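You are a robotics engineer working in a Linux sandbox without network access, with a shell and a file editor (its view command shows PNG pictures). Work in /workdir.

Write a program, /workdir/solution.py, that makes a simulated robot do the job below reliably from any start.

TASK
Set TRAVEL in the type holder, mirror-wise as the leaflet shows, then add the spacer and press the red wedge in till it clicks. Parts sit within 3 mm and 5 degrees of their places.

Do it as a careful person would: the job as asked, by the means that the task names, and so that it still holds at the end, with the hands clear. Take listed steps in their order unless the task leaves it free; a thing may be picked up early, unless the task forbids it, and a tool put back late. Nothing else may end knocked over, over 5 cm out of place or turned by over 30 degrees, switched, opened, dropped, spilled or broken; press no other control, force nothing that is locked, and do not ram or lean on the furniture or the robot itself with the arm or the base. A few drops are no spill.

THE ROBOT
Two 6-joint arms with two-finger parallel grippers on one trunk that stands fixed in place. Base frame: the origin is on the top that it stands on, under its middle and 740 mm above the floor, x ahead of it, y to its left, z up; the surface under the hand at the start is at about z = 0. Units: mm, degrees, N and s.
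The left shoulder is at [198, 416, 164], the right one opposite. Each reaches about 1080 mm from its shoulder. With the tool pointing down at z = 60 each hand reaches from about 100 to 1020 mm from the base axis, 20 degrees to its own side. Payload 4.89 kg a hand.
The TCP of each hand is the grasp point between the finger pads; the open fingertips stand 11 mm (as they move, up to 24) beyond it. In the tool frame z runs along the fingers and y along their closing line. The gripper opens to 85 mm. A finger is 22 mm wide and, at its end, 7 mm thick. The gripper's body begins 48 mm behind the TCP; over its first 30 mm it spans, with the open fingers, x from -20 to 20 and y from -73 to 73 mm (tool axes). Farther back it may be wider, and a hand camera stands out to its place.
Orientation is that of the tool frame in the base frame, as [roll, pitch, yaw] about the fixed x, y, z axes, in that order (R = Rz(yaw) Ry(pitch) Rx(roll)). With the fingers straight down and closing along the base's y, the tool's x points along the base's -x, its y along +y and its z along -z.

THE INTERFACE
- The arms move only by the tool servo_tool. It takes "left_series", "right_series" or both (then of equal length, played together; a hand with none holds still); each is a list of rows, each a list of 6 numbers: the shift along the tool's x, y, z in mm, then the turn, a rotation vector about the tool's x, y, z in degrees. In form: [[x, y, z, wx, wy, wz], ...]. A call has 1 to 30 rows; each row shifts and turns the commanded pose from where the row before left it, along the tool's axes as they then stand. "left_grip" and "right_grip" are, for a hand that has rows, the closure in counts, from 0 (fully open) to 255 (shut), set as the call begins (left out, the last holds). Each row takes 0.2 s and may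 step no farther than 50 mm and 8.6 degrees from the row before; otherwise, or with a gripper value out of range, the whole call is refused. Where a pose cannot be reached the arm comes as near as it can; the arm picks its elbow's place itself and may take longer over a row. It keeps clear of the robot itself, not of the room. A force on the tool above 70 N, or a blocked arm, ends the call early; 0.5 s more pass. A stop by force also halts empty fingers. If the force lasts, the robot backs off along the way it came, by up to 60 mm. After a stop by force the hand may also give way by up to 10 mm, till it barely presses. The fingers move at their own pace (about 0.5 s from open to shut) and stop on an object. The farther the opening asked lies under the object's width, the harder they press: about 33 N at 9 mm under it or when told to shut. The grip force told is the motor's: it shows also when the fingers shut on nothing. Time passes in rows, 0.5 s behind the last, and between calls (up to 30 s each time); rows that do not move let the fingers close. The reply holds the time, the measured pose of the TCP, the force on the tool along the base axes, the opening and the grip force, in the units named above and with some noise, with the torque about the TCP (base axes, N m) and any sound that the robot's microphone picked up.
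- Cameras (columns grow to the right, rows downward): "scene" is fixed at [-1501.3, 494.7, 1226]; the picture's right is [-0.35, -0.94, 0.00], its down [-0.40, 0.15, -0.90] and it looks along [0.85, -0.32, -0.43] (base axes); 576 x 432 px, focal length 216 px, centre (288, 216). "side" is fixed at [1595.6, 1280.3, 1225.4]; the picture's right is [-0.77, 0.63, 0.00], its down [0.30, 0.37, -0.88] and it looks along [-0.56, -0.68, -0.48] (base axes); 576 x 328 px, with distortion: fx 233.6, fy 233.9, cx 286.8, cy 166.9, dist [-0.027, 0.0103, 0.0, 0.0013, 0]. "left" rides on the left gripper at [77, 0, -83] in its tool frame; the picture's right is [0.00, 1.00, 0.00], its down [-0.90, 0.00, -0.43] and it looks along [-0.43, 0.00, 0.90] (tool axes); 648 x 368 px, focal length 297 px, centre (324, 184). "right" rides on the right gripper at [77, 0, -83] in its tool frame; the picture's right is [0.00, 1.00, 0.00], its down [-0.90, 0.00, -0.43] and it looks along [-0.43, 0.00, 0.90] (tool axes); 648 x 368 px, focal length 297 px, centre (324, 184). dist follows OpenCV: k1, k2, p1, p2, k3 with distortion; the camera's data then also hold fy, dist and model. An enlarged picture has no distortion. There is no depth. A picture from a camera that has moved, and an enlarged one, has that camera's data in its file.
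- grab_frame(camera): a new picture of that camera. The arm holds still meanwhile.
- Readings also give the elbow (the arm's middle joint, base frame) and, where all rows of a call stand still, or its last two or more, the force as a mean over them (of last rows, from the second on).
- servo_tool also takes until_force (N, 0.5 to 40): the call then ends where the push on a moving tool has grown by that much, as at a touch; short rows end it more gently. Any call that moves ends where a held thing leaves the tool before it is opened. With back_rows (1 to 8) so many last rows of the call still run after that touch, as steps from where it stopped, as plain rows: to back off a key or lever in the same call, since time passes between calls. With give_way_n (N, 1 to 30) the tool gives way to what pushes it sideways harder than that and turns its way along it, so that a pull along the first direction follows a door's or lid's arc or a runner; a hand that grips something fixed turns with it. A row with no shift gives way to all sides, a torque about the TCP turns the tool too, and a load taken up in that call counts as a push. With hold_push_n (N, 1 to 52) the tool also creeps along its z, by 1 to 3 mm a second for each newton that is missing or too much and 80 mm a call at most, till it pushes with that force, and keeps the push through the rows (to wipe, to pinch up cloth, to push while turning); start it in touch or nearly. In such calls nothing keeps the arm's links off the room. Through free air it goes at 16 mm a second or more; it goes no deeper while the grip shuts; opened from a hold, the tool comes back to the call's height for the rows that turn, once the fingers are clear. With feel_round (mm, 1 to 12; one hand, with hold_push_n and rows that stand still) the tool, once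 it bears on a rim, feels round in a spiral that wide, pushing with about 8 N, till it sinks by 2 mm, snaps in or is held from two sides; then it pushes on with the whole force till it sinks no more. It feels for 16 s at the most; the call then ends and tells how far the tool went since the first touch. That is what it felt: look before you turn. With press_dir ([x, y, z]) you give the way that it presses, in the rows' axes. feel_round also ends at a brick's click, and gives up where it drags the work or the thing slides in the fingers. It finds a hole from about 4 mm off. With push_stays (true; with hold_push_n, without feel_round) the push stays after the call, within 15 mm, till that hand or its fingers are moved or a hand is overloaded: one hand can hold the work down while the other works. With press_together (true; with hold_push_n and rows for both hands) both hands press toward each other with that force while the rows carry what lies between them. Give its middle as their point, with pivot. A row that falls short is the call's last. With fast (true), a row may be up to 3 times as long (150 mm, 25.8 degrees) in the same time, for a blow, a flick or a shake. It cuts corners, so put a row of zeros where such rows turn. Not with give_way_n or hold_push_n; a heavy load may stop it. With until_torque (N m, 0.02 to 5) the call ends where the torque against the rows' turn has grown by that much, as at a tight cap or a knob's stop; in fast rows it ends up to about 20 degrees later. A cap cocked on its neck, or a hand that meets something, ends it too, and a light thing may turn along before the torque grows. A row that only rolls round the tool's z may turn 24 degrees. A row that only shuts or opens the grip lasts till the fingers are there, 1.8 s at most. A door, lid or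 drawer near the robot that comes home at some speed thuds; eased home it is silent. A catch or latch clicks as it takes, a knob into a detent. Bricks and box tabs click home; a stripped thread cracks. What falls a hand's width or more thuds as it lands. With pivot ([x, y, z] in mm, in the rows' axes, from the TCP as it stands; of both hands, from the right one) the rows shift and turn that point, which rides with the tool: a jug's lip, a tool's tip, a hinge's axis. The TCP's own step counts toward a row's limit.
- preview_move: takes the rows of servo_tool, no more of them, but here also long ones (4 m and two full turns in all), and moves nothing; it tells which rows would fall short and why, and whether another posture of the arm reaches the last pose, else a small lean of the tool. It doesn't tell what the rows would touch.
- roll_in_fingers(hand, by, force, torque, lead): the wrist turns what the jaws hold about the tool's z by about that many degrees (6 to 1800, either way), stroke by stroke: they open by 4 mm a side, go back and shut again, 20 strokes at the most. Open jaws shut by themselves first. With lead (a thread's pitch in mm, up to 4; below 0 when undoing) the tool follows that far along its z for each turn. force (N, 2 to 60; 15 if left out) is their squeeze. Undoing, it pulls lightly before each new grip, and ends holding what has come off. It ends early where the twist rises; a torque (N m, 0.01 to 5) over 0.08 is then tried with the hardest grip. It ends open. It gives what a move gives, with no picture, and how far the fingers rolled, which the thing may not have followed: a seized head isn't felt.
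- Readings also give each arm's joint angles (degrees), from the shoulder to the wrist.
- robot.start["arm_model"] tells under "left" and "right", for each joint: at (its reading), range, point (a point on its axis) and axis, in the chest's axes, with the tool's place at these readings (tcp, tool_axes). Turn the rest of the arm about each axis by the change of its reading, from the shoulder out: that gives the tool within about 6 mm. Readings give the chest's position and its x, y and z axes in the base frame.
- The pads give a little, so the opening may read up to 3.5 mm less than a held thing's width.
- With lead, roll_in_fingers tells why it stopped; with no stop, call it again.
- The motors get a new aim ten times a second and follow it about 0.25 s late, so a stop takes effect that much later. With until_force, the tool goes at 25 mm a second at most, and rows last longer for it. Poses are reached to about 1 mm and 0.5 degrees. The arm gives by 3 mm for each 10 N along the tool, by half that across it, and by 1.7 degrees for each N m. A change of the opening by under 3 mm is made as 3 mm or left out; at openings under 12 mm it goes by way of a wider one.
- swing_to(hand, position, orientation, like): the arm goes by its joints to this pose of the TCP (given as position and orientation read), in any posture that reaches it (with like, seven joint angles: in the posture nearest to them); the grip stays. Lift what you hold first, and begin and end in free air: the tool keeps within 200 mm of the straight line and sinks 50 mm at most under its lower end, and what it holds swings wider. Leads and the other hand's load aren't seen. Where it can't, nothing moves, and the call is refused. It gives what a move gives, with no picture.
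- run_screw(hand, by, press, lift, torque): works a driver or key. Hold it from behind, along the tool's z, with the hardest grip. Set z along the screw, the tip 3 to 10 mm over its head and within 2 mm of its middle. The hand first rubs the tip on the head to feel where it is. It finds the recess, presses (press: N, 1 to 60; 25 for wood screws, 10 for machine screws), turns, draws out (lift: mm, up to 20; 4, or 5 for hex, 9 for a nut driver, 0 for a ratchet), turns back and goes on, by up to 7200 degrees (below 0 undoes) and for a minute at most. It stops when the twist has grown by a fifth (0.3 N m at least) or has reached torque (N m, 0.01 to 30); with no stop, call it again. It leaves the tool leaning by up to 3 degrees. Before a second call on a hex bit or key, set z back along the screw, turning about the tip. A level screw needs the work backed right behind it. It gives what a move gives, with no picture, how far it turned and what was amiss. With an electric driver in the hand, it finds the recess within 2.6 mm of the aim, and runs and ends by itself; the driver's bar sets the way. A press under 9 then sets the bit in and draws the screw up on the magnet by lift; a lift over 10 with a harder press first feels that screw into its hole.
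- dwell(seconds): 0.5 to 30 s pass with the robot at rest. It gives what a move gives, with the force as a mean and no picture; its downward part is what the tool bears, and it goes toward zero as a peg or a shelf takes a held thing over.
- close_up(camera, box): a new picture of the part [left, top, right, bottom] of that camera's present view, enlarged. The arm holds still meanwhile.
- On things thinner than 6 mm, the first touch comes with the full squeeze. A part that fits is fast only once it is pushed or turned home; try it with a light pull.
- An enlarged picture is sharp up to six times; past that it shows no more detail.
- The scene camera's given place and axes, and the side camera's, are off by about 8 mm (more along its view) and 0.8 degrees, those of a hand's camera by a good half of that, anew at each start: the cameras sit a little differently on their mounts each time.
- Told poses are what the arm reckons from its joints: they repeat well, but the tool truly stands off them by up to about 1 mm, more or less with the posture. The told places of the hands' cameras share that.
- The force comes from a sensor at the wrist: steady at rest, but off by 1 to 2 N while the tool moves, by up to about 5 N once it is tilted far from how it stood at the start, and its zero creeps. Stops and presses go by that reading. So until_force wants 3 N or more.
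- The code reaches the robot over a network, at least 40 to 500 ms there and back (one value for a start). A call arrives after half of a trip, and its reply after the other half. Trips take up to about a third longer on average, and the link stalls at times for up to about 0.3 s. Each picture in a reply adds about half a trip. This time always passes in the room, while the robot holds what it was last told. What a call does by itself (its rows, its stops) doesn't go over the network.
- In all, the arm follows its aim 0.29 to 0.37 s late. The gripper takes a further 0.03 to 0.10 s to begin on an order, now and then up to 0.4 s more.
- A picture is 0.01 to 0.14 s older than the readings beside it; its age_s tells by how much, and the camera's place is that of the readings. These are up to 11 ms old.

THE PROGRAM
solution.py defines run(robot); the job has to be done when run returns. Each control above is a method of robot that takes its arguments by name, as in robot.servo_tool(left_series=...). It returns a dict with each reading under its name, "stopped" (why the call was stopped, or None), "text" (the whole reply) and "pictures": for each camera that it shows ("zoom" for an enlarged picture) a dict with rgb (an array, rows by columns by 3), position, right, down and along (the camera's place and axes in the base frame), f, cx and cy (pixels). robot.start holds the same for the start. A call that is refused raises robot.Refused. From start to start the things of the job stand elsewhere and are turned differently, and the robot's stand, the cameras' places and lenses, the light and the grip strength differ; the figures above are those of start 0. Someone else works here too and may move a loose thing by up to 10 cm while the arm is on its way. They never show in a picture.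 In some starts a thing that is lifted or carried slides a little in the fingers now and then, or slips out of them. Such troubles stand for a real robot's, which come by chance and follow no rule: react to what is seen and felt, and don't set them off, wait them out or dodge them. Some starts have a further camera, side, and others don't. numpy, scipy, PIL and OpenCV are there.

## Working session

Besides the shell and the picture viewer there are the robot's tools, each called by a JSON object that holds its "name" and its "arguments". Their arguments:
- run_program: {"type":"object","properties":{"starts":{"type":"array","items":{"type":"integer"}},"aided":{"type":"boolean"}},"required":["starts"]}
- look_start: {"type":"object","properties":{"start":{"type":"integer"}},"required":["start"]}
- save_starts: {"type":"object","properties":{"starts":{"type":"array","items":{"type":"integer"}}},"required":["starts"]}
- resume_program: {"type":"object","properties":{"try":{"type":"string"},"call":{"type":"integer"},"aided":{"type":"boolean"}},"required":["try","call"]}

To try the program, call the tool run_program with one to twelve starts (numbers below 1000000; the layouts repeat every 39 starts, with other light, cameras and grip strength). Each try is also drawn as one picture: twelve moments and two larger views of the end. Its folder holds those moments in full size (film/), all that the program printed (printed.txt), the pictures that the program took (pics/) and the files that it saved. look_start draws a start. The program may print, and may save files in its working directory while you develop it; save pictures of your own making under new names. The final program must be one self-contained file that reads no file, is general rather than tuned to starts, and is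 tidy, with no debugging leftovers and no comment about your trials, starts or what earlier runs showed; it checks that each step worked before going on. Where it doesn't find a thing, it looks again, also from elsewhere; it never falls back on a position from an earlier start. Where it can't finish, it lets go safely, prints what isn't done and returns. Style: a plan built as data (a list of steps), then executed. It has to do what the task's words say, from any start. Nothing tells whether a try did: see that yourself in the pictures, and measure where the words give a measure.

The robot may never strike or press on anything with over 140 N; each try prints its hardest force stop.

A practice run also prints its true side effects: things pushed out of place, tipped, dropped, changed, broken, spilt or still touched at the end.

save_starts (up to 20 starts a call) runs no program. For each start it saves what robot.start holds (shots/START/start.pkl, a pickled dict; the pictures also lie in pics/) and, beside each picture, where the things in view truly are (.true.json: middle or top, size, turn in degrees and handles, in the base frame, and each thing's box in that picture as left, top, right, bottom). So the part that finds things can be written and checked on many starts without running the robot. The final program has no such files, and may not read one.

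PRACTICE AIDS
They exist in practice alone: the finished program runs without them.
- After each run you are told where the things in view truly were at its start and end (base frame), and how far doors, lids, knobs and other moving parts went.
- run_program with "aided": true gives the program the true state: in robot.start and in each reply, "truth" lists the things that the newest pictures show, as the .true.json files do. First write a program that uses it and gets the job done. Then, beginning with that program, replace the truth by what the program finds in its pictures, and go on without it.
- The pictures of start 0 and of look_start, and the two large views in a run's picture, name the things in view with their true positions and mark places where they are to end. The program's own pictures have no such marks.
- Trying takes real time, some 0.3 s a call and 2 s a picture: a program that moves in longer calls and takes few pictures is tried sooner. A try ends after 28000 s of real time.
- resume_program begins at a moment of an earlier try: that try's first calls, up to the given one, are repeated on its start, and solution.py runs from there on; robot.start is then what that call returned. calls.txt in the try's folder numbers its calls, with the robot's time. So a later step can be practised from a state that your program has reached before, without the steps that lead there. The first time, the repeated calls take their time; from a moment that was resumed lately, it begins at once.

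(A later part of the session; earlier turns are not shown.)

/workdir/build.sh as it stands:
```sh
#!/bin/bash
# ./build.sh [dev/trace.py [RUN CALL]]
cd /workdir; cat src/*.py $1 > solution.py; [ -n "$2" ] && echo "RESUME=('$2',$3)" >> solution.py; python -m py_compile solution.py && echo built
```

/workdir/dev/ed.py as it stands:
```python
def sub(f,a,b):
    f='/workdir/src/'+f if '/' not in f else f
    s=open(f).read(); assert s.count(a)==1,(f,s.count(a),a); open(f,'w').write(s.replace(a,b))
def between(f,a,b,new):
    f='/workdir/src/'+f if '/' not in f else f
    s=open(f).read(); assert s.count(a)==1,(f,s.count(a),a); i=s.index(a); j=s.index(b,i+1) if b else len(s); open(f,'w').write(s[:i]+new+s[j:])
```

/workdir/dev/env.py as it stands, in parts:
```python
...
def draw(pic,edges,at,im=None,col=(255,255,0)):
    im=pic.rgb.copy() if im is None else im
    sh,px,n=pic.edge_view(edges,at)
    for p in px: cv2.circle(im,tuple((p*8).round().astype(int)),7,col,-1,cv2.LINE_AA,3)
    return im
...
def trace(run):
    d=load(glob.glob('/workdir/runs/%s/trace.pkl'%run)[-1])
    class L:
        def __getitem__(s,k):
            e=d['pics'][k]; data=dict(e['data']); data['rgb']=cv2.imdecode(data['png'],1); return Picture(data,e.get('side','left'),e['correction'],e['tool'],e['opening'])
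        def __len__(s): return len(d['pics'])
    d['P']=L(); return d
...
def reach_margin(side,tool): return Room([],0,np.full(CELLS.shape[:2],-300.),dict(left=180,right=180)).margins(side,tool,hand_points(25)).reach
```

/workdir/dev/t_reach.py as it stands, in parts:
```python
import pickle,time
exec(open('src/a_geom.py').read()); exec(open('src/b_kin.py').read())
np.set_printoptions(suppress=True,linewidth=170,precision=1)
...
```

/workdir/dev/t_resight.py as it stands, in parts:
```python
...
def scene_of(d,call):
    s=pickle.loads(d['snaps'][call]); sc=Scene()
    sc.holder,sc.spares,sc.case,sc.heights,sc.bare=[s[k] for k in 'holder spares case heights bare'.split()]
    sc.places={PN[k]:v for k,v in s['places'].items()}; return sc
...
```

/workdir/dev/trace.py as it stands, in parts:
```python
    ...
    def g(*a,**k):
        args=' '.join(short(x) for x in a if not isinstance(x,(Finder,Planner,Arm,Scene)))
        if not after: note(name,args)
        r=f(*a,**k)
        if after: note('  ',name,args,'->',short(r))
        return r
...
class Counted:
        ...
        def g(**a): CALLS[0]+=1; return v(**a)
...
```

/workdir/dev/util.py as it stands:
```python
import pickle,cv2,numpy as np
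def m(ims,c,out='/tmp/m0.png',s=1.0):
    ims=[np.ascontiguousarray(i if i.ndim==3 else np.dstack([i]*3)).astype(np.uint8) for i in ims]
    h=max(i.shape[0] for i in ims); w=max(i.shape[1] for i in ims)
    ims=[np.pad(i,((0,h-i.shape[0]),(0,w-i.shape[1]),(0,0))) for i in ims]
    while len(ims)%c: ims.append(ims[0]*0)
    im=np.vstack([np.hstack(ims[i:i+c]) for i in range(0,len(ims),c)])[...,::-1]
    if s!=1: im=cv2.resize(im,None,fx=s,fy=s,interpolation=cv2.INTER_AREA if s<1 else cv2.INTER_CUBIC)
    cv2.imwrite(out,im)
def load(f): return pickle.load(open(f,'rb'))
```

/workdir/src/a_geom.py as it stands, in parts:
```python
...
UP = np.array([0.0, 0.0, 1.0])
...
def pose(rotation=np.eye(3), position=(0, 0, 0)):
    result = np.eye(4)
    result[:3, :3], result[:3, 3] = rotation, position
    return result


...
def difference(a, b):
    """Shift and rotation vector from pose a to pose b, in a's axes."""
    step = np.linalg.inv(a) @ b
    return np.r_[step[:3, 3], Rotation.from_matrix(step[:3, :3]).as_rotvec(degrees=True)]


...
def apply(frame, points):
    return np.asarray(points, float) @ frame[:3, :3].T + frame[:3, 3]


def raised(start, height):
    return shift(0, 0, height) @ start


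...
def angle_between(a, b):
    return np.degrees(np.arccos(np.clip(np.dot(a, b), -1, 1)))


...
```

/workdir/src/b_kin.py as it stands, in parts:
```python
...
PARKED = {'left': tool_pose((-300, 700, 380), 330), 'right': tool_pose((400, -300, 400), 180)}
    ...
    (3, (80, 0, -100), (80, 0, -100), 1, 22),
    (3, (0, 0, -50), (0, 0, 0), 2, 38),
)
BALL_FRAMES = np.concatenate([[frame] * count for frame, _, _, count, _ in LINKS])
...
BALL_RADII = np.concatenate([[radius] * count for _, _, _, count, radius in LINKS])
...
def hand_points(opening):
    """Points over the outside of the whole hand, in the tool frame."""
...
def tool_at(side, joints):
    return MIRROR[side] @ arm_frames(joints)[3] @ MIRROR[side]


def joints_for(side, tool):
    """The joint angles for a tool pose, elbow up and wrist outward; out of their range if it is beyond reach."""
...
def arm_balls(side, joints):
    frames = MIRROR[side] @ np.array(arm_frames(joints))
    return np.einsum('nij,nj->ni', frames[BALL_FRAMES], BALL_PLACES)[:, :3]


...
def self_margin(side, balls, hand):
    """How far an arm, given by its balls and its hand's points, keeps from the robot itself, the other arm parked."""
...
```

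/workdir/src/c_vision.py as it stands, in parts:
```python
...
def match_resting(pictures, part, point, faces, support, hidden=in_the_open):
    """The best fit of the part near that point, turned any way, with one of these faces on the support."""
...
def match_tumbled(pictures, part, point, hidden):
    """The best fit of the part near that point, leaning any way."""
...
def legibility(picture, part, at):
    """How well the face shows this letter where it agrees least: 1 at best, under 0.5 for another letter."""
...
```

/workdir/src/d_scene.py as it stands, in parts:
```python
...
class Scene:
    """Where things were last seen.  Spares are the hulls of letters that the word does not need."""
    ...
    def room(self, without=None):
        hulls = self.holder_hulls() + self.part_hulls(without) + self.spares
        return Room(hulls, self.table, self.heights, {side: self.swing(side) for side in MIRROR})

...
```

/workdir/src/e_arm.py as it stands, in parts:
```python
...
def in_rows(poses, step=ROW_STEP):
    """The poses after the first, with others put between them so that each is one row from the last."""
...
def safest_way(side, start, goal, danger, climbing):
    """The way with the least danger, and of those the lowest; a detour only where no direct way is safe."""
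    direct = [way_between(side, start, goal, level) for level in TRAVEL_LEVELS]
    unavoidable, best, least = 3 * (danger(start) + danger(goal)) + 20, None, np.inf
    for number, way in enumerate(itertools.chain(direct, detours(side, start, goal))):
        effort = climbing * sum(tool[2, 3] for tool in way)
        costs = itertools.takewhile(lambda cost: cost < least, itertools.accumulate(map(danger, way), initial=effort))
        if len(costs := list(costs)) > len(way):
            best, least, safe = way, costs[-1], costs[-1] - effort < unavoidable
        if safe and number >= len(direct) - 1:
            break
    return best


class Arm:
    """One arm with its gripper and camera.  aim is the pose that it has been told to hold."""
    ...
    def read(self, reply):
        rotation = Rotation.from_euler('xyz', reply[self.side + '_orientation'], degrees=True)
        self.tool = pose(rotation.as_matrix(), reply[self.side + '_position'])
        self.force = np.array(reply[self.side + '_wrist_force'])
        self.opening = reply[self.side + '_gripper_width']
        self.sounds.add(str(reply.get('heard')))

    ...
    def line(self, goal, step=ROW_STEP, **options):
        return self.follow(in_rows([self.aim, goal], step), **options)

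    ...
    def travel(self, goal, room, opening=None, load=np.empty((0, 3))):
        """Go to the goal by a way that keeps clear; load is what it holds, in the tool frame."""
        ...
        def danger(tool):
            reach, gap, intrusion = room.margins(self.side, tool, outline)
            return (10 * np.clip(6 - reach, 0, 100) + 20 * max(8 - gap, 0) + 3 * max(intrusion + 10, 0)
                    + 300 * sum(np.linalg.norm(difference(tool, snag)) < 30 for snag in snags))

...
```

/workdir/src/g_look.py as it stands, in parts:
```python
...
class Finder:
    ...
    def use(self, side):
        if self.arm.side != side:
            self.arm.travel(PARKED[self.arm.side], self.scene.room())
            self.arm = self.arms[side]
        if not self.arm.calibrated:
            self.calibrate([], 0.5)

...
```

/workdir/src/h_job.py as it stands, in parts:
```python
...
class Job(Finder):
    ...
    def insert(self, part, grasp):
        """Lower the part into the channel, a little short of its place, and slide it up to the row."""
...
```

```bash
cd /workdir && cat dev/probe4.py; cat dev/fit_self2.py | head -60
```

```text
import pickle
def run(robot):
    L = Arm(robot, 'left'); R = Arm(robot, 'right'); room=Scene().room()
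    rng = np.random.default_rng(3); out = []
    def up(A, z): A.line(raised(A.aim, z - A.aim[2, 3]))
    up(L, 400); up(R, 400); R.travel(PARKED['right'],room)
    L.travel(tool_pose((400, 420, 400), 180),room,26)
    def probe(A, a, b):
        j0, j1 = joints_for(A.side, A.aim), joints_for(A.side, a)
        if j1 is None or abs(j1[5]) > 150: return
        poses = [tool_at(A.side, j0 + (j1 - j0) * k / 6) for k in range(6)] + [pose(a[:3, :3], a[:3, 3] + (b - a[:3, 3]) * k / 24) for k in range(25)]
        if any((j:=joints_for(A.side,p)) is None or np.any(j!=np.clip(j,*JOINT_RANGE.T)) or self_margin(A.side,arm_balls(A.side,j))<10 for p in poses[:7]): return
        t = robot.preview_move(**{A.side + '_series': [difference(p, q).tolist() for p, q in zip(poses, poses[1:])]})['text']
        out.append((A.side, poses, t))
    B=np.array([60,420,0.])
    def one(A,lo,hi):
        az = rng.uniform(lo,hi); e = np.array([np.cos(az), np.sin(az), 0]); z = rng.choice([25, 30, 42, 63, 80, 110, 160, 250]) * UP
        probe(A, tool_pose(B + 290 * e + z, rng.uniform(0, 360), rng.choice([0, 0, 15, -15, 30, -30, 45, -45, 60, -60])), B + 60 * e + z)
    while len(out)<600: one(L,-1.7,1.5)
    L.travel(PARKED['left'],room); R.travel(tool_pose((300, 100, 350), 230), room, 26)
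    while len(out)<1400: one(R,-1.9,0.4)
    pickle.dump(out, open('probe4.pkl', 'wb'))
exec(open('/workdir/dev/env.py').read())
S=load('dev/self.pkl'); bad=np.array([s[2] for s in S]); right=np.array([s[0]=='right' for s in S])
hp=hand_points(26); grp=np.where(hp[:,2]>-48,0,np.where(hp[:,0]>58,2,np.where(hp[:,2]>-79,1,3)))
idx=np.concatenate([[i]*l[3] for i,l in enumerate(LINKS)])
zs=np.array([0,15,30,50,80,120,170,230])
F=[]
for side,j,b,t,k in S:
    B=arm_balls(side,j); P=apply(tool_at(side,j),hp); O=OTHER_ARM[side]
    D1=cdist(P,B[:14]); D2=cdist(P,O[:27])
    hand=np.array([[min(D1[grp==g][:,idx[:14]==l].min(),D2[grp==g][:,idx[:27]==l].min()) if l<3 else D2[grp==g][:,idx[:27]==l].min() for l in range(6)] for g in range(4)])
    rad=np.hypot(P[:,0]-60,np.abs(P[:,1])-420)
    col=np.array([[rad[(grp==g)&(P[:,2]<z1)].min(initial=500) for z1 in zs[1:]] for g in range(4)])
    mast=(np.hypot(P[:,0]-np.interp(P[:,2],(70,700),(6,-142)),P[:,1])-np.interp(P[:,2],(55,100),(49,14)))
    mast=np.array([mast[grp==g].min() for g in range(4)])
    R=BALL_RADII
    rest=min((cdist(B[24:27],B[:14])-R[24:27,None]-R[:14]).min(),(cdist(B[:27],O)-R[:27,None]-R).min(),
       (np.hypot(B[:27,0]-np.interp(B[:27,2],(70,700),(6,-142)),B[:27,1])-14-R[:27]).min())
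    F.append((hand,col,mast,rest))
pickle.dump(F,open('/tmp/F.pkl','wb'))
```

```bash
cd /workdir && cat > dev/probe5.py <<'E'


def run(robot):
    np.set_printoptions(suppress=True,precision=1,linewidth=200)
    L = Arm(robot, 'left'); R = Arm(robot, 'right'); room=Scene().room()
    def E(pos,eul): return pose(Rotation.from_euler('xyz',eul,degrees=True).as_matrix(),pos)
    def up(A, z): A.line(raised(A.aim, z - A.aim[2, 3]))
    up(L, 400); up(R, 400); R.travel(PARKED['right'],room)
    print([j['range'] for j in robot.start['arm_model']['left']['joints']] if 'joints' in robot.start['arm_model']['left'] else str(robot.start['arm_model']['left'])[:900])
    L.travel(E([330,400,110],[180,10,90]),room,17)
    for goal in (E([270,346,100],[180,10,90]),E([270,366,100],[180,10,90]),E([270,366,63],[180,10,90]),E([270,366,150],[180,10,90])):
        poses=in_rows([L.aim,goal],8)
        rows=[difference(p, q).tolist() for p, q in zip([L.aim]+poses, poses)]
        print('PREVIEW',robot.preview_move(left_series=rows)['text'][:500])
        r=robot.servo_tool(left_series=rows); L.read(r); L.aim=L.tool
        print(difference(goal,L.tool),r['left_joint angles'],joints_for('left',goal),r['stopped'],[l for l in r['text'].split('\n') if not l.startswith(('left_','right_','chest','time'))])
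        L.line(E([330,400,110],[180,10,90]))
E
./build.sh dev/probe5.py
```

```text
built
```

{"name": "run_program", "arguments": {"starts": [22], "aided": true}}

```text
start 22: the program ran to its end; ended at 36 s after 17 calls; force stops 0; side effects: none; picture: runs/032_start22/film.png
truly, at the start (base frame, mm): brass letter t type middle [217.0, 599.0, 17.0], turned -57.0 degrees; brass letter r type middle [322.0, 517.0, 17.0], turned 123.0 degrees; brass letter a type middle [290.0, 646.0, 17.0], turned 123.0 degrees; brass letter v type middle [240.0, 564.0, 17.0], turned -57.0 degrees; brass letter e type middle [312.0, 611.0, 17.0], turned -57.0 degrees; brass letter l type middle [254.0, 623.0, 17.0], turned 33.0 degrees; foil order slip middle [485.0, 30.0, 0.0], turned -96.0 degrees; passport cover middle [360.0, 35.0, 5.0], turned -94.0 degrees; wooden palm middle [370.0, -213.0, 57.0], turned -90.0 degrees; palm block middle [370.0, -218.0, 15.0], turned -90.0 degrees; long wooden finger middle [235.0, -231.0, 56.0], turned -90.0 degrees; finger block middle [235.0, -185.0, 10.0], turned -90.0 degrees; foil stamp leaflet middle [566.0, 405.0, 133.0], turned -91.0 degrees
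truly, at the end (base frame, mm): brass letter t type middle [217.0, 599.0, 17.0], turned -57.0 degrees; brass letter r type middle [322.0, 517.0, 17.0], turned 123.0 degrees; brass letter a type middle [290.0, 646.0, 17.0], turned 123.0 degrees; brass letter v type middle [240.0, 564.0, 17.0], turned -57.0 degrees; brass letter e type middle [312.0, 611.0, 17.0], turned -57.0 degrees; brass letter l type middle [254.0, 623.0, 17.0], turned 33.0 degrees; brass letter y type middle [286.0, 494.0, 17.0], turned -57.0 degrees; brass letter k type middle [358.0, 540.0, 17.0], turned 33.0 degrees; brass letter w type middle [263.0, 529.0, 17.0], turned 123.0 degrees; brass letter p type middle [299.0, 552.0, 17.0], turned -57.0 degrees; brass letter f type middle [335.0, 576.0, 17.0], turned -57.0 degrees; type case middle [288.0, 570.0, 6.0], turned -57.0 degrees; brass letter n type middle [276.0, 588.0, 17.0], turned -57.0 degrees; foil stamp leaflet middle [566.0, 405.0, 133.0], turned -91.0 degrees; wooden palm middle [370.0, -213.0, 57.0], turned -90.0 degrees; passport cover middle [360.0, 35.0, 5.0], turned -94.0 degrees
{'at': [-88.47, 1.18, 0.0, 90.4, 91.55, 90.01, -88.4], 'range': [[-170.0, 170.0], [-95.0, 112.0], [0.0, 0.0], [2.0, 164.0], [-66.0, 273.0], [-170.0, 170.0], [-175.0, 175.0]], 'point': [[60.0, 420.0, 0.0], [198.0, 416.3, 0.0], [198.0, 416.3, 0.0], [67.2, 428.5, 424.9], [77.7, 820.3, 414.2], [204.6, 816.9, 414.2], [207.3, 916.8, 314.1]], 'axis': [[0.0, 0.0, -1.0], [-0.9996, 0.0267, 0.0], [0.0, 0.0, 0.0], [-0.9996, 0.0267, 0.0], [0.9996, -0.0267, 0.0], [0.0267, 0.9996, -0.0004], [0.0001, 0.0004, 1.0]], 'slides': [False, False, False, False, False, False, False], 'tcp': [207.3, 916.7, 172.1], 'tool_axes': [[-1.0, -0.0013, 0.0001], [-0.0013, 1.0, -0.0004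], [-0.0001, -0.0004, -1.0]]}
PREVIEW every row is in reach
[ 1.1  1.  -0.1  0.1 -0.1  0.2] [-30.6, -46.8, 0.0, 152.7, 100.6, 81.4, -121.1] [ -30.5  -47.3  152.8  100.4   81.4 -120.8] None ["left joints allow a turn about the tool's z of: [50.0, 0.0]"]
PREVIEW left hand would fall short: row 9 (row 9: the arm would meet the robot's body; short by 4.0 mm and 0.0 degrees; no clear posture reaches the last pose from here; it does with the tool turned by [0.0, 15.0, -3.0] degrees about the base axes)
[ 1.6  3.2 -0.5  0.  -0.  -0.3] [-36.1, -47.0, 0.0, 152.5, 99.6, 81.9, -126.2] [ -36.3  -48.2  152.8   98.6   82.  -126.7] None ["left hand out of reach, approached as far as the arm can: row 9 (row 9: the arm would meet the robot's body; short by 4.0 mm and 0.0 degrees)", "left joints allow a turn about the tool's z of: [50.0, 0.0]"]
PREVIEW every row is in reach
[-0.1  0.8  0.   0.   0.1  0.2] [-36.0, -43.8, 0.0, 157.8, 108.0, 82.0, -126.6] [ -36.3  -44.3  157.8  107.6   82.  -126.7] None ["left joints allow a turn about the tool's z of: [40.0, 0.0]"]
PREVIEW every row is in reach
[ 0.1 -0.4  0.8 -0.1  0.1 -0.3] [-36.4, -50.6, 0.0, 145.9, 89.4, 82.0, -126.5] [ -36.3  -50.4  145.7   89.3   82.  -126.7] None ["left joints allow a turn about the tool's z of: [40.0, -300.0]"]
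```

```bash
cd /workdir && ls runs/*/probe*.pkl; cat dev/fit_self.py | head -40; python - <<'E'
exec(open('/workdir/dev/env.py').read())
S=load('dev/self.pkl'); print(len(S),S[0])
E
```

```text
runs/009_start24/probe.pkl
runs/018_start24/probe2.pkl
runs/026_start35/probe3.pkl
runs/027_start32/probe4.pkl
exec(open('/workdir/dev/env.py').read())
import re
S=[]; why=Counter()
def add(side,poses,k,w):
    why[side,w]+=1
    for i in range(1,min(k,30)+1):
        j=joints_for(side,poses[i])
        if j is None or np.any(j!=np.clip(j,*JOINT_RANGE.T)): continue
        bad=i==k
        if bad and ('meet' not in w or k<8): continue
        if not bad and i<k-1 and (i+k)%7: continue
        S.append((side,j,bad,poses[i],k))
for f in ('runs/026_start35/probe3.pkl','runs/027_start32/probe4.pkl'):
    for side,poses,t in load(f):
        mm=re.search(r'\(row (\d+): ([^;]*)',t); add(side,poses,int(mm.group(1)) if mm else 31,mm.group(2) if mm else '')
for e in load('dev/reach.pkl')[0]: add(*e)
print(why,len(S))
pickle.dump(S,open('dev/self.pkl','wb'))
bad=np.array([s[2] for s in S]); right=np.array([s[0]=='right' for s in S])
g=np.array([self_margin(s[0],arm_balls(s[0],s[1])) for s in S])
for mk in (~right,right): print('bad',np.percentile(g[bad&mk],[5,25,50,80,90,95,99,100]),'ok',np.percentile(g[~bad&mk],[0,.3,1,5]))
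for i in np.where(bad&right&(g>8))[0][:40]:
    s=S[i]; D=cdist(arm_balls(s[0],s[1]),OTHER_ARM[s[0]])-BALL_RADII[:,None]-BALL_RADII; print(s[3][:3,3].round(),s[1].round(),round(g[i]),np.unravel_index(D.argmin(),D.shape))
11023 ('left', array([ 60.99,   4.21, 142.38, 145.49, 104.96, -85.77]), False, array([[  0.81,   0.55,   0.22, 163.56],
       [  0.53,  -0.84,   0.14,  85.7 ],
       [  0.26,   0.  ,  -0.97,  25.  ],
       [  0.  ,   0.  ,   0.  ,   1.  ]]), 15)
```

```bash
cd /workdir && cat > /tmp/t.py <<'E'
exec(open('/workdir/dev/env.py').read())
S=load('dev/self.pkl')
hp=hand_points(26)
rows=[]
for side,j,bad,t,k in S:
    if side!='left': continue
    B=arm_balls(side,j); T=tool_at(side,j); P=apply(T,hp)
    rows.append((bad,self_margin(side,B,P),T[2,3],angle_between(T[:3,2],-UP),j))
bad=np.array([r[0] for r in rows]); g=np.array([r[1] for r in rows]); z=np.array([r[2] for r in rows]); tilt=np.array([r[3] for r in rows])
for lo,hi in((0,50),(50,70),(70,90),(90,130),(130,200),(200,400)):
    for t0,t1 in ((0,20),(20,70)):
        mk=(z>=lo)&(z<hi)&(tilt>=t0)&(tilt<t1)
        if (mk&bad).sum(): print(lo,hi,t0,(mk&bad).sum(),'bad',np.percentile(g[mk&bad],[5,50,80,95,100]).round(0),'ok',np.percentile(g[mk&~bad],[0,1,5]).round(0))
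E
python /tmp/t.py
```

```text
0 50 0 279 bad [-16.  -6.  -2.  -0.   6.] ok [-22. -13.  -6.]
0 50 20 163 bad [-24.  -9.  -4.   1.  16.] ok [-21. -17. -11.]
50 70 0 123 bad [-22.  -4.  -0.   2.   4.] ok [-20. -13.  -2.]
50 70 20 77 bad [-16.  -5.   0.   9.   9.] ok [-20. -12.  -4.]
70 90 0 30 bad [-22.  -1.   2.   6.   9.] ok [-16. -15.  -8.]
70 90 20 26 bad [-15.  -3.  -0.   9.   9.] ok [-20.  -9.  -2.]
90 130 0 86 bad [-14.  -5.   2.  10.  13.] ok [-18. -11.  -7.]
90 130 20 63 bad [-20.  -3.   2.   5.  12.] ok [-24. -19.  -8.]
130 200 0 65 bad [-13.  -5.  -1.   2.   4.] ok [-16.  -9.  -0.]
130 200 20 74 bad [-17.  -5.   0.   6.   9.] ok [-14.  -6.  -0.]
200 400 0 133 bad [-12.  -4.  -0.   4.   5.] ok [-14. -10.   2.]
200 400 20 131 bad [-12.  -1.   2.   5.   9.] ok [-35.  -7.  -0.]
```

```bash
cd /workdir && cat > /tmp/t.py <<'E'
exec(open('/workdir/dev/env.py').read())
S=load('dev/self.pkl')
hp=hand_points(26)
out=[]
for side,j,bad,t,k in S:
    if side!='left': continue
    B=arm_balls(side,j); T=tool_at(side,j); P=apply(T,hp); g=self_margin(side,B,P)
    if g<25:
        loc=apply(np.linalg.inv(T),B[6]); out.append((bad,g,loc,T[2,3],j))
for bad,g,loc,z,j in sorted(out,key=lambda e:-e[1]):
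    if bad and g>4: print('%.0f'%g,loc.round(),round(z),j.round())
import matplotlib; matplotlib.use('Agg'); import matplotlib.pyplot as plt
fig,ax=plt.subplots(2,3,figsize=(15,10))
for a,(lo,hi) in zip(ax.ravel(),((-200,-130),(-130,-95),(-95,-70),(-70,-45),(-45,-20),(-20,40))):
    for b,c in((0,'g'),(1,'r')):
        p=np.array([e[2] for e in out if e[0]==b and lo<=e[2][2]<hi]).reshape(-1,3); a.plot(p[:,0],p[:,1],c+'.',ms=4)
    a.set_title('%d..%d'%(lo,hi)); a.axis('equal'); a.grid()
plt.tight_layout(); plt.savefig('/tmp/m0.png',dpi=80)
E
python /tmp/t.py
```

```text
16 [  49. -211. -160.] 42 [ 52.   0. 157. 117. 139. -42.]
13 [ 53. 135. -42.] 110 [-112.  -47.  151.   97.   77.   59.]
13 [-44. 144. -44.] 110 [-116.  -47.  151.   94.  101.  131.]
12 [ -48. -285.  -29.] 110 [  45.   -6.  138.  106.   52. -128.]
11 [-19. 153. -51.] 110 [ 12. -48. 151.  96. 103. 122.]
10 [ -53.  196. -120.] 42 [-73. -12. 155. 112. 124. 137.]
10 [ 144. -107.    5.] 42 [-36.   7. 142.  90. 104.  -8.]
10 [ 117. -188.  -42.] 42 [-64.   6. 144.  96. 120. -19.]
10 [  90. -300.  -80.] 110 [ 65. -15. 142. 130.  75. -77.]
10 [-10. 155. -53.] 110 [-112.  -48.  152.   96.  103.  119.]
9 [111. -98.  24.] 80 [-92.   0. 140.  81. 103.  -8.]
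9 [ -20.  170. -105.] 63 [ 39. -33. 157. 106. 115. 127.]
9 [  31. -196. -112.] 63 [  3. -18. 154. 106. 125. -45.]
9 [ -31.  196. -112.] 63 [ 45. -18. 154. 106. 125. 135.]
9 [ 124. -121.   13.] 63 [-35.   4. 141.  86. 107. -10.]
9 [ -48.  211. -119.] 63 [-12.  -4. 152. 102. 134. 146.]
9 [ 116. -156.   -1.] 63 [-102.    4.  141.   88.  113.  -14.]
9 [-108. -161. -114.] 160 [-35. -49. 152.  91. 134. -73.]
9 [ 376.   53. -254.] 250 [100. -16. 140. 168. 101.  11.]
9 [  -5. -192. -124.] 80 [-16. -25. 156. 105. 128. -53.]
9 [  -5. -192. -124.] 80 [  2. -25. 156. 105. 128. -53.]
9 [ -88. -114.  -63.] 80 [ -86.  -43.  155.  101.   79. -133.]
9 [-112. -156. -118.] 160 [ 43. -50. 153.  92. 134. -75.]
9 [-302.  206.  -54.] 110 [ 73.  -7. 133. 127.  90. 149.]
8 [  35. -207. -141.] 63 [ 18.  -6. 155. 106. 137. -39.]
8 [197. 234. 121.] 110 [ 56.  10. 118.  87.  67.  25.]
7 [-104.   66.   -7.] 250 [-81. -42. 136.  38.  64.  17.]
7 [ 250. -189.  243.] 250 [ 79.   3.  99.  73. 100. -17.]
7 [-61. 138. -71.] 80 [-26. -44. 154. 100. 101. 135.]
6 [-87. -96. -33.] 110 [  21.  -47.  150.   92.   80. -139.]
6 [ -70. -171. -147.] 110 [ 32. -39. 158. 106. 134. -72.]
6 [ 347.  -28. -225.] 250 [ 75. -24. 145. 166.  89.  -1.]
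6 [  10. -327. -141.] 25 [ 87.   1. 145. 143. 105. -80.]
6 [192. 130. 186.] 160 [ 66.   5. 113.  75.  77.  14.]
6 [200. 158. 195.] 160 [ 65.   8. 110.  75.  75.  16.]
6 [238. -70. 387.] 380 [83.  7. 75. 52. 93. -5.]
6 [ 63. 259. 286.] 380 [ 71. -10.  93.  60.  70.  38.]
6 [-19. 154. -82.] 80 [ 34. -45. 156. 103. 103. 119.]
6 [204. 230. 198.] 160 [ 62.  12. 106.  77.  70.  22.]
6 [-323.  178.  -18.] 380 [ 61. -43. 128. 110.  51. 127.]
6 [ 302. -120. -137.] 110 [ 71. -14. 145. 145.  85. -20.]
6 [-25. 144. -49.] 110 [-85. -49. 151.  94. 102. 126.]
6 [322. -58. 123.] 110 [ 71.   7. 117.  94.  92.  -4.]
5 [   6. -145.  -88.] 80 [-11. -50. 158. 107.  75. -95.]
5 [275.  -1. 258.] 250 [75.  2. 99. 72. 89.  2.]
5 [250.  94. 291.] 380 [ 79. -13.  94.  67.  86.  16.]
5 [   0. -190. -143.] 63 [-11. -22. 158. 112. 129. -55.]
5 [-326.  261.   86.] 250 [ 76.  -9. 112. 104.  90. 144.]
5 [ 278. -272.   27.] 380 [ 54. -31. 119.  94.  45. -82.]
5 [-44. 321. 262.] 380 [64. -2. 90. 53. 59. 37.]
5 [ 384. -160.  216.] 380 [ 80. -10.  94.  84.  90. -20.]
5 [-364.  188.   86.] 250 [ 76. -10. 113. 103.  90. 156.]
5 [-143.  263.  -21.] 250 [ 62. -30. 134.  97.  45.  80.]
4 [123. 341. 117.] 160 [ 59.   8. 112.  86.  59.  38.]
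4 [ -67. -106.  -24.] 110 [-125.  -38.  149.   86.   72. -146.]
4 [ 232. -341.  161.] 380 [ 74. -18. 103.  91.  76. -67.]
4 [ 279. -210.  -62.] 250 [ 77. -30. 136. 126.  68. -46.]
4 [ 342.   73. -220.] 250 [ 96. -24. 145. 163. 106.  17.]
4 [ -6. 156. -85.] 80 [-50. -46. 156. 104. 104. 115.]
4 [  69. -368.  -23.] 160 [ 67. -10. 129. 120.  75. -85.]
4 [ -49. -136.  -92.] 63 [ -91.  -45.  158.  107.   76. -116.]
4 [-116.  270.    5.] 250 [ 59. -27. 131.  90.  47.  70.]
4 [-183. -248. -139.] 25 [  78.   -2.  147.  145.   90. -122.]
4 [ 151. -388.  183.] 380 [ 75. -14.  99.  87.  75. -81.]Traceback (most recent call last):
  File "/tmp/t.py", line 12, in <module>
    import matplotlib; matplotlib.use('Agg'); import matplotlib.pyplot as plt
    ^^^^^^^^^^^^^^^^^
ModuleNotFoundError: No module named 'matplotlib'
```

```bash
cd /workdir && cat > /tmp/t.py <<'E'
exec(open('/workdir/dev/env.py').read())
S=load('dev/self.pkl')
hp=hand_points(26)
G=[];L=[];bad=[]
for side,j,b,t,k in S:
    B=arm_balls(side,j); T=tool_at(side,j); P=apply(T,hp); g=self_margin(side,B,P)
    if g<40: G.append(g); L.append(apply(np.linalg.inv(T),B[:14])); bad.append(b)
G,L,bad=map(np.array,(G,L,bad))
def sc(g): return (np.maximum(g[bad]-2,0)**2).sum()+(np.maximum(-g[~bad]-2,0)**2).sum()*0.3
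print(sc(G),np.percentile(G[bad],[50,90,99,100]))
res=[]
for y in range(20,60,5):
  for z in range(-80,-30,5):
    d=np.minimum(*[(np.linalg.norm(L-(0,s*y,z),axis=2)-BALL_RADII[:14]).min(1) for s in (1,-1)])
    for r in range(16,56,3):
        g=np.minimum(G,d-r); res.append((sc(g),y,z,r,np.percentile(g[bad],[50,90,99,100]).round(),np.percentile(g[~bad],[1,5]).round()))
for r in sorted(res,key=lambda e:e[0])[:10]: print(r)
print(np.percentile(G[~bad],[1,5]))
E
python /tmp/t.py
```

```text
39286.079471045305 [-6.31  3.01 13.82 39.86]
(np.float64(38421.56871618111), 20, -60, 49, array([-7.,  2., 14., 40.]), array([-23., -14.]))
(np.float64(38427.25212822828), 20, -65, 49, array([-7.,  2., 14., 40.]), array([-23., -14.]))
(np.float64(38431.228298656395), 25, -65, 46, array([-7.,  2., 14., 40.]), array([-23., -14.]))
(np.float64(38438.057305889495), 30, -60, 40, array([-7.,  3., 14., 40.]), array([-23., -14.]))
(np.float64(38438.739174367074), 25, -60, 43, array([-7.,  3., 14., 40.]), array([-23., -14.]))
(np.float64(38446.04920078712), 20, -55, 46, array([-7.,  3., 14., 40.]), array([-23., -14.]))
(np.float64(38447.63964311329), 25, -55, 43, array([-7.,  3., 14., 40.]), array([-23., -14.]))
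(np.float64(38463.79465782222), 25, -60, 46, array([-7.,  2., 14., 40.]), array([-23., -14.]))
(np.float64(38466.06992813173), 30, -65, 43, array([-7.,  2., 14., 40.]), array([-23., -14.]))
(np.float64(38470.68446701419), 35, -60, 37, array([-7.,  3., 14., 40.]), array([-23., -14.]))
[-22.76 -13.54]
```

```bash
cd /workdir && python - <<'E'
import sys; sys.path.insert(0,'dev')
from ed import *
sub('b_kin.py','''    (3, (0, 0, -50), (0, 0, 0), 2, 38),
''','''    (3, (0, -30, -58), (0, 30, -58), 2, 42),
    (3, (0, 0, -50), (0, 0, 0), 2, 38),
''')
E
cat > /tmp/t.py <<'E'
exec(open('/workdir/dev/env.py').read())
for p,e in [([275.8,370.6,100.6],[179.8,10.2,93.3]),([273.2,359.5,100.2],[-179.6,9.9,91.8]),([282,399.1,98.4],[-179.6,10,97.3]),([270,346,100],[180,10,90]),
 ([274.2,369.1,100.5],[180,-9.9,-89]),([273.6,362.2,100.4],[180,-9.7,-89.2]),([270,347,100],[180,-10,-90]),
 ([271.3,349.4,100.5],[-179,9.7,94.3]),([269.7,350.8,115.5],[180,10,89.9]),([274.6,373.2,99.1],[-178.5,9.2,98.7]),([270.3,365.5,119.3],[179.9,10.2,89.9]),([270.3,365.5,99.3],[179.9,10.2,89.9]),([270,366,63],[180,10,90]),([270,366,150],[180,10,90])]:
    print(p,'%.1f'%reach_margin('left',E(p,e)))
E
python /tmp/t.py; cat dev/t_plan.py
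```

```text
[275.8, 370.6, 100.6] 3.1
[273.2, 359.5, 100.2] 4.8
[282, 399.1, 98.4] 10.6
[270, 346, 100] 3.3
[274.2, 369.1, 100.5] 4.5
[273.6, 362.2, 100.4] 5.1
[270, 347, 100] 3.0
[271.3, 349.4, 100.5] 4.4
[269.7, 350.8, 115.5] 2.0
[274.6, 373.2, 99.1] 4.6
[270.3, 365.5, 119.3] 0.1
[270.3, 365.5, 99.3] -0.3
[270, 366, 63] 7.5
[270, 366, 150] -inf
exec(open('/workdir/dev/t_map.py').read().split("if __name__=='__main__':\n  for")[0])
for run in sys.argv[1:]:
    sc=remap(run); t=time.time()
    for part in PS:
        P=Planner(sc,part,'left',[])
        try:
            mv=P.next_move(); print(run,part.name,CARES.index(P.care),mv.side,'direct' if mv.goal is None else mv.goal[:2,3].round(),[(s,int(g.cost),round(P.room.margins(s,raised(sc.holder@part.place@g.tool,50),hand_points(25)).reach)) for _,s,g in P.settings[:3]],'%.1f'%(time.time()-t))
        except Trouble as e: print(run,part.name,e)
        sc.places[part]=sc.holder@part.place
```

```bash
cd /workdir && python - <<'E'
exec(open('/workdir/dev/env.py').read())
d=trace('031_start30'); W=PN['wedge']
m([d['P'][75].rgb,draw(d['P'][75],W.edges,E([320.5,344.2,26],[0,0,-91])),d['P'][76].rgb,draw(d['P'][76],W.edges,E([320.4,342.6,26],[0,0,-91]))],2)
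E
grep -h -A3 "press wedge" runs/03[01]_*/log.txt | grep -c . ; for f in runs/03[01]_*/log.txt runs/028_*/log.txt; do grep -A8 " press wedge" $f | grep confirms | head -1 | sed 's/.*confirms//' ; done
```

```text
99
 pic84 wedge Fit([293.4 194.5  26.2][   0.     0.  -134.9] 1.00 48)  True [-0.84 -0.22  0.05  0.    0.    0.04]
 pic93 wedge Fit([293.5 195.   26.6][   0.     0.  -134.7] 1.00 48)  True [-0.84 -0.03  0.04  0.    0.    0.11]
 pic91 wedge Fit([293.1 194.5  26.6][   0.     0.  -134.7] 1.00 51)  True [-1.18  0.24  0.12  0.    0.    0.04]
 pic70 wedge Fit([293.5 194.1  26.1][   0.     0.  -135.2] 0.98 46)  True [-0.48 -0.37  0.04  0.    0.   -0.11]
 pic102 wedge Fit([320.  396.2  26.1][  0.    0.  -90.1] 0.88 43)  True [-1.43 -0.33  0.15  0.    0.   -0.29]
 pic83 wedge Fit([319.2 395.4  26.1][  0.    0.  -90.6] 1.00 57)  True [-0.68 -0.16  0.1   0.    0.   -0.29]
 pic136 wedge Fit([293.3 194.5  26.1][   0.     0.  -135.1] 1.00 49)  True [-0.6   0.54  0.06  0.    0.   -0.22]
 pic132 wedge Fit([319.5 397.8  26.2][  0.    0.  -89.5] 0.84 39)  True [-2.49 -0.47 -0.1   0.    0.    0.16]
 pic73 wedge Fit([293.9 194.1  26. ][   0.     0.  -135.1] 0.98 49)  True [-0.88 -0.13  0.06  0.    0.   -0.08]
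 pic102 wedge Fit([320.  395.1  25.9][  0.    0.  -90.2] 1.00 57)  True [-0.76  0.22 -0.06  0.    0.   -0.11]
 pic73 wedge Fit([293.7 194.1  26.1][   0.     0.  -134.8] 1.00 51)  True [-0.63 -0.02  0.03  0.    0.    0.18]
 pic108 wedge Fit([269.9 396.   26.2][  0.    0.  -90.2] 0.98 55)  True [-0.76 -0.26  0.04  0.    0.   -0.09]
 pic104 wedge Fit([269.7 445.1  26.3][  0.    0.  -89.6] 0.98 55)  True [-0.17  0.46  0.08  0.    0.   -0.05]
 pic112 wedge Fit([271.  444.6  26. ][  0.    0.  -90.4] 1.00 57)  True [-1.01 -0.19  0.09  0.    0.   -0.25]
 pic74 wedge Fit([293.4 194.6  26.2][   0.     0.  -134.8] 1.00 48)  True [-0.55 -0.13  0.05  0.    0.    0.12]
 pic90 wedge Fit([271.2 444.7  26. ][  0.    0.  -90.2] 1.00 57)  True [-0.81 -0.05  0.16  0.    0.   -0.08]
 pic76 wedge Fit([320.4 342.6  26. ][  0.   0. -91.] 0.53 3)  False [ 1.13  0.28  0.09  0.    0.   -0.25]
 pic77 wedge Fit([293.2 194.4  26.1][   0.     0.  -134.8] 1.00 50)  True [-0.54 -0.03  0.08  0.    0.   -0.01]
 pic68 wedge Fit([319.7 394.5  26.2][  0.    0.  -89.9] 1.00 57)  True [-0.44 -0.4   0.15  0.    0.    0.07]
 pic77 wedge Fit([293.7 193.9  25.9][   0.    0. -135.] 1.00 48)  True [-0.52 -0.15  0.05  0.    0.    0.01]
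 pic88 wedge Fit([270.3 495.6  26.1][  0.   0. -90.] 1.00 57)  True [-1.75  0.02  0.11  0.    0.   -0.19]
 pic116 wedge Fit([269.2 444.1  26.3][  0.    0.  -89.9] 1.00 57)  True [-0.51 -0.63  0.23  0.    0.    0.13]
 pic236 wedge Fit([219.9 495.3  26.4][  0.    0.  -89.8] 0.94 14)  True [-0.22  0.72  0.11  0.    0.   -0.06]
 pic260 wedge Fit([269.8 495.6  26.6][  0.    0.  -90.4] 0.95 51)  True [-0.42 -0.66  0.22  0.    0.   -0.32]
 pic84 wedge Fit([293.5 194.9  26.1][   0.     0.  -134.8] 1.00 48)  True [-0.73 -0.44  0.1   0.    0.    0.23]
```

View /tmp/m0.png

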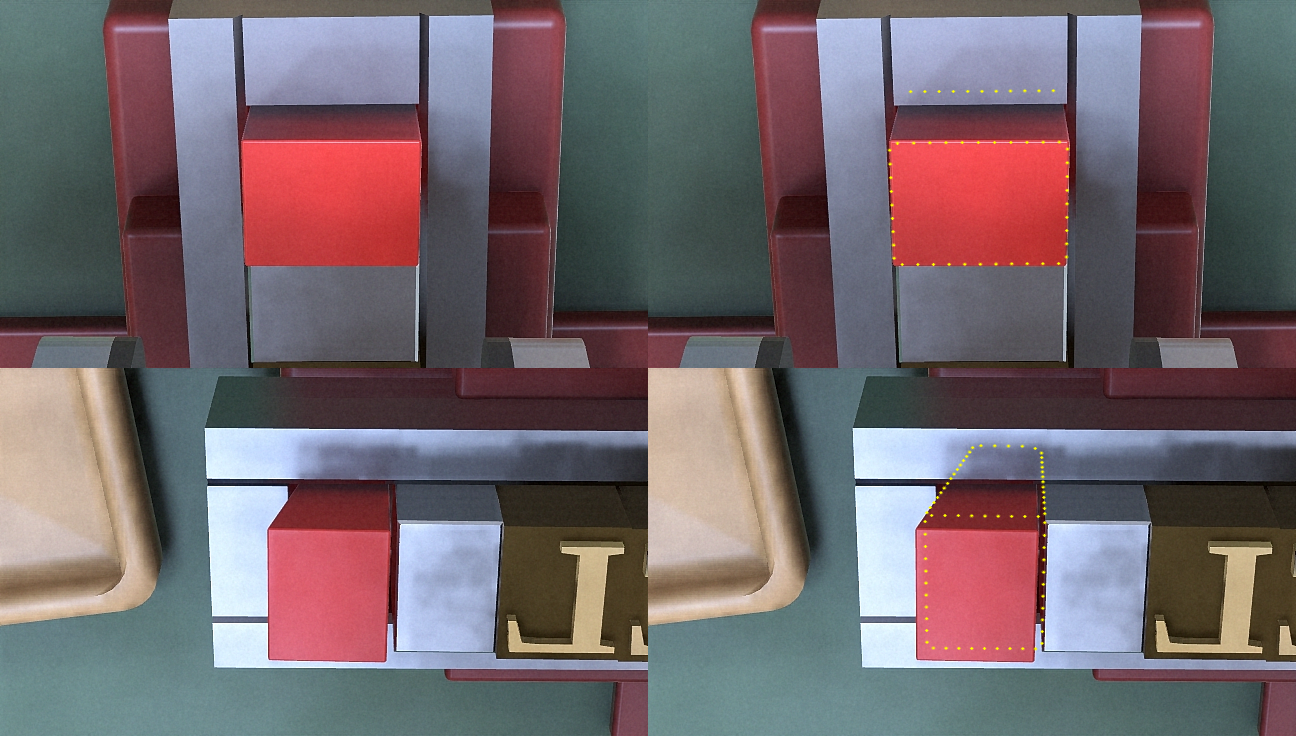

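```bash
cd /workdir && python - <<'E'
import sys; sys.path.insert(0,'dev')
from ed import *
sub('e_arm.py',"unavoidable, best, least = 3 * (danger(start) + danger(goal)) + 20, None, np.inf","unavoidable, best, least = 20 + min(3 * (danger(start) + danger(goal)), 300), None, np.inf")
sub('e_arm.py',"np.clip(6 - reach, 0, 100)","np.clip(6 + 6 * len(snags) - reach, 0, 100)")
E
cat dev/t_resight.py; cat dev/t_inspect.py
```

```text
exec(open('/workdir/dev/env.py').read())
import re
num=r'\[([^\]]*)\]\[([^\]]*)\]'
def fl(s): return [float(x) for x in s.split()]
def scene_of(d,call):
    s=pickle.loads(d['snaps'][call]); sc=Scene()
    sc.holder,sc.spares,sc.case,sc.heights,sc.bare=[s[k] for k in 'holder spares case heights bare'.split()]
    sc.places={PN[k]:v for k,v in s['places'].items()}; return sc
def cases(pattern):
  for f in sorted(glob.glob('runs/%s/log.txt'%pattern)):
    run=f.split('/')[1]; d=trace(run)
    if 'snaps' not in d: continue
    call=None; last=None
    for n,l in enumerate(open(f)):
        if mm:=re.search(r'STEP .* call (\d+)',l):
            if int(mm[1]) in d['snaps']: call=int(mm[1])
        if mm:=re.search(r'confirms pic(\d+) (\w+) Fit\('+num+r' ([\d.]+) (\S+)\) (leg \S+)? ?(True|False)',l): last=mm
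        if mm:=re.search(r'resight (\w+) '+num,l):
            yield run,n+1,d['P'][int(last[1])],int(last[1]),PN[mm[1]],E(fl(mm[2]),fl(mm[3])),E(fl(last[3]),fl(last[4])),float(last[5]),last[8]=='True',scene_of(d,call)
if __name__=='__main__' and len(sys.argv)>1:
  F=Finder.__new__(Finder); got=[]
  _c=Finder.confirms
  def c(picture,part,fit): got.append(fit); return _c(picture,part,fit)
  F.confirms=c; N=0; rows=[]
  for run,line,pic,k,part,exp,old,share,ok,sc in cases(sys.argv[1]):
    F.scene=sc; r=F.resight(part,exp,pic); fit=got[-1]; dd=difference(old,fit.at); N+=1
    inch=sc.is_set(part,exp,np.inf); rows.append((part.name,inch,fit.share,r,fit.at[2,2]>.9))
    if r!=ok or not r or np.linalg.norm(dd[:3])>1.2 or np.linalg.norm(dd[3:])>3:
        print(run,line,'pic',k,part.name,'chan' if inch else 'up' if exp[2,2]>.9 else 'lying','old %.2f'%share,ok,'new %.2f'%fit.share,fit.evidence,r,'leg %.2f'%legibility(pic,part,fit.at) if part.outlines else '','vs exp',difference(exp,fit.at).round(1))
  print(N)
  for name in ('spacer','wedge'):
    for inch in (0,1): print(name,inch,np.sort([r[2] for r in rows if r[0]==name and r[1]==inch]).round(2)[:14])
exec(open('/workdir/dev/t_resight.py').read().split("if __name__")[0])
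def inspects(pattern):
  for f in sorted(glob.glob('runs/%s/log.txt'%pattern)):
    run=f.split('/')[1]; d=trace(run); L=open(f).read().split('\n'); call=None
    if 'snaps' not in d: continue
    for n,l in enumerate(L):
        if mm:=re.search(r'STEP .* call (\d+)',l):
            if int(mm[1]) in d['snaps']: call=int(mm[1])
        if m0:=re.search(r' inspect (\w+) \[([^\]]*)\]',l):
            ks=[]
            for l2 in L[n+1:n+30]:
                if mm:=re.search(r' pic (\d+) f (\d+)',l2):
                    if int(mm[2])>400: ks.append(int(mm[1]))
                if mm:=re.search(r'confirms pic\d+ \w+ Fit\('+num+r' (\S+).*(True|False)',l2):
                    sc=scene_of(d,call); part=PN[m0[1]]; sc.places.pop(part,None)
                    yield run,n+1,ks,[d['P'][k] for k in ks],part,np.array(fl(m0[2])),E(fl(mm[1]),fl(mm[2])),float(mm[3]),sc; break
def same(part,a,b):
    al=list(part.alike)+([SPACER_OVER@x for x in part.alike] if part.name=='spacer' else [])
    return min((difference(a@shift(*part.middle),b@x@shift(*part.middle)) for x in al),key=np.linalg.norm).round(0)
if __name__=='__main__' and len(sys.argv)>1:
  for run,line,ks,P,part,pt,old,share,sc in inspects(sys.argv[1]):
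    h=sc.room().hides; t=time.time()
    f=best_of(match_resting(P,part,pt,part.faces,sc.table+s,h) for s in (0,CASE_FLOOR)); t1=time.time()
    g=match_tumbled(P,part,pt,h); t2=time.time()
    print(run,ks[0],part.name,'old %.2f'%share,'rest %.2f %s'%(f.share,f.evidence),same(part,old,f.at),'tumb %.2f %s'%(g.share,g.evidence),same(part,f.at,g.at),'%.0fs %.0fs'%(t1-t,t2-t1),flush=True)
```

```bash
cd /workdir && time python dev/t_resight.py '031_*' 2>&1 | cut -c1-170
```

```text
031_start20 351 pic 76 E chan old 0.49 False new 0.89 82 True leg 0.89 vs exp [-1.5 -1.4  0.1  0.   0.  -0.1]
031_start26 269 pic 55 V up old 0.00 False new 0.00 -inf False leg 0.00 vs exp [ 0.  0.  0.  0.  0. -0.]
031_start30 496 pic 76 wedge chan old 0.53 False new 0.93 49 True  vs exp [ 0.7 -1.7  0.1  0.   0.  -0.2]
031_start33 447 pic 67 wedge chan old 0.79 True new 0.98 50 True  vs exp [-1.2  0.   0.   0.   0.   0.1]
450
spacer 0 [0.84 0.85 0.91 0.92 0.92 0.95 0.97 0.97 0.99 0.99 0.99 0.99 0.99 1.  ]
spacer 1 [0.76 0.79 0.8  0.83 0.84 0.91 0.91 0.93 0.94 0.94 0.94 0.96 0.96 0.96]
wedge 0 [0.85 0.86 0.86 0.9  0.91 0.96 0.96 0.96 0.99 0.99 1.   1.   1.   1.  ]
wedge 1 [0.84 0.88 0.9  0.9  0.92 0.93 0.95 0.96 0.96 0.97 0.97 0.98 0.98 0.98]
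real	0m37.402s
user	0m35.965s
sys	0m1.590s
```

```bash
cd /workdir && cat > /tmp/t.py <<'E'
exec(open('/workdir/dev/t_resight.py').read().split("if __name__")[0])
d=trace('031_start20'); sc=scene_of(d,209); part=PN['E']; P=[d['P'][k] for k in (87,89,91,93)]; pt=np.array([268.34,167.29,41.07]); h=sc.room().hides
for s in (26,37):
    f=match_resting(P,part,pt,part.faces,sc.table+s,h); print(f.share,f.evidence,difference(sc.holder@part.place,f.at),[round(legibility(p,part,f.at),2) for p in P])
f=match_tumbled(P,part,pt,h); print(f.share,f.evidence,difference(sc.holder@part.place,f.at))
E
python /tmp/t.py; ./build.sh dev/trace.py
```

```text
0.7925 234 [-0.45  0.73 -0.26  0.    0.    0.07] [np.float32(0.19), np.float32(0.89), np.float32(0.27), np.float32(0.9)]
0.1981981981981982 -469 [-7.34  0.99 18.15 -1.14 89.99  1.14] [0.0, 0.0, 0.0, 0.0]
0.3957345971563981 -88 [ -4.     0.3   -0.1   20.71  -1.43 176.21]
built
```

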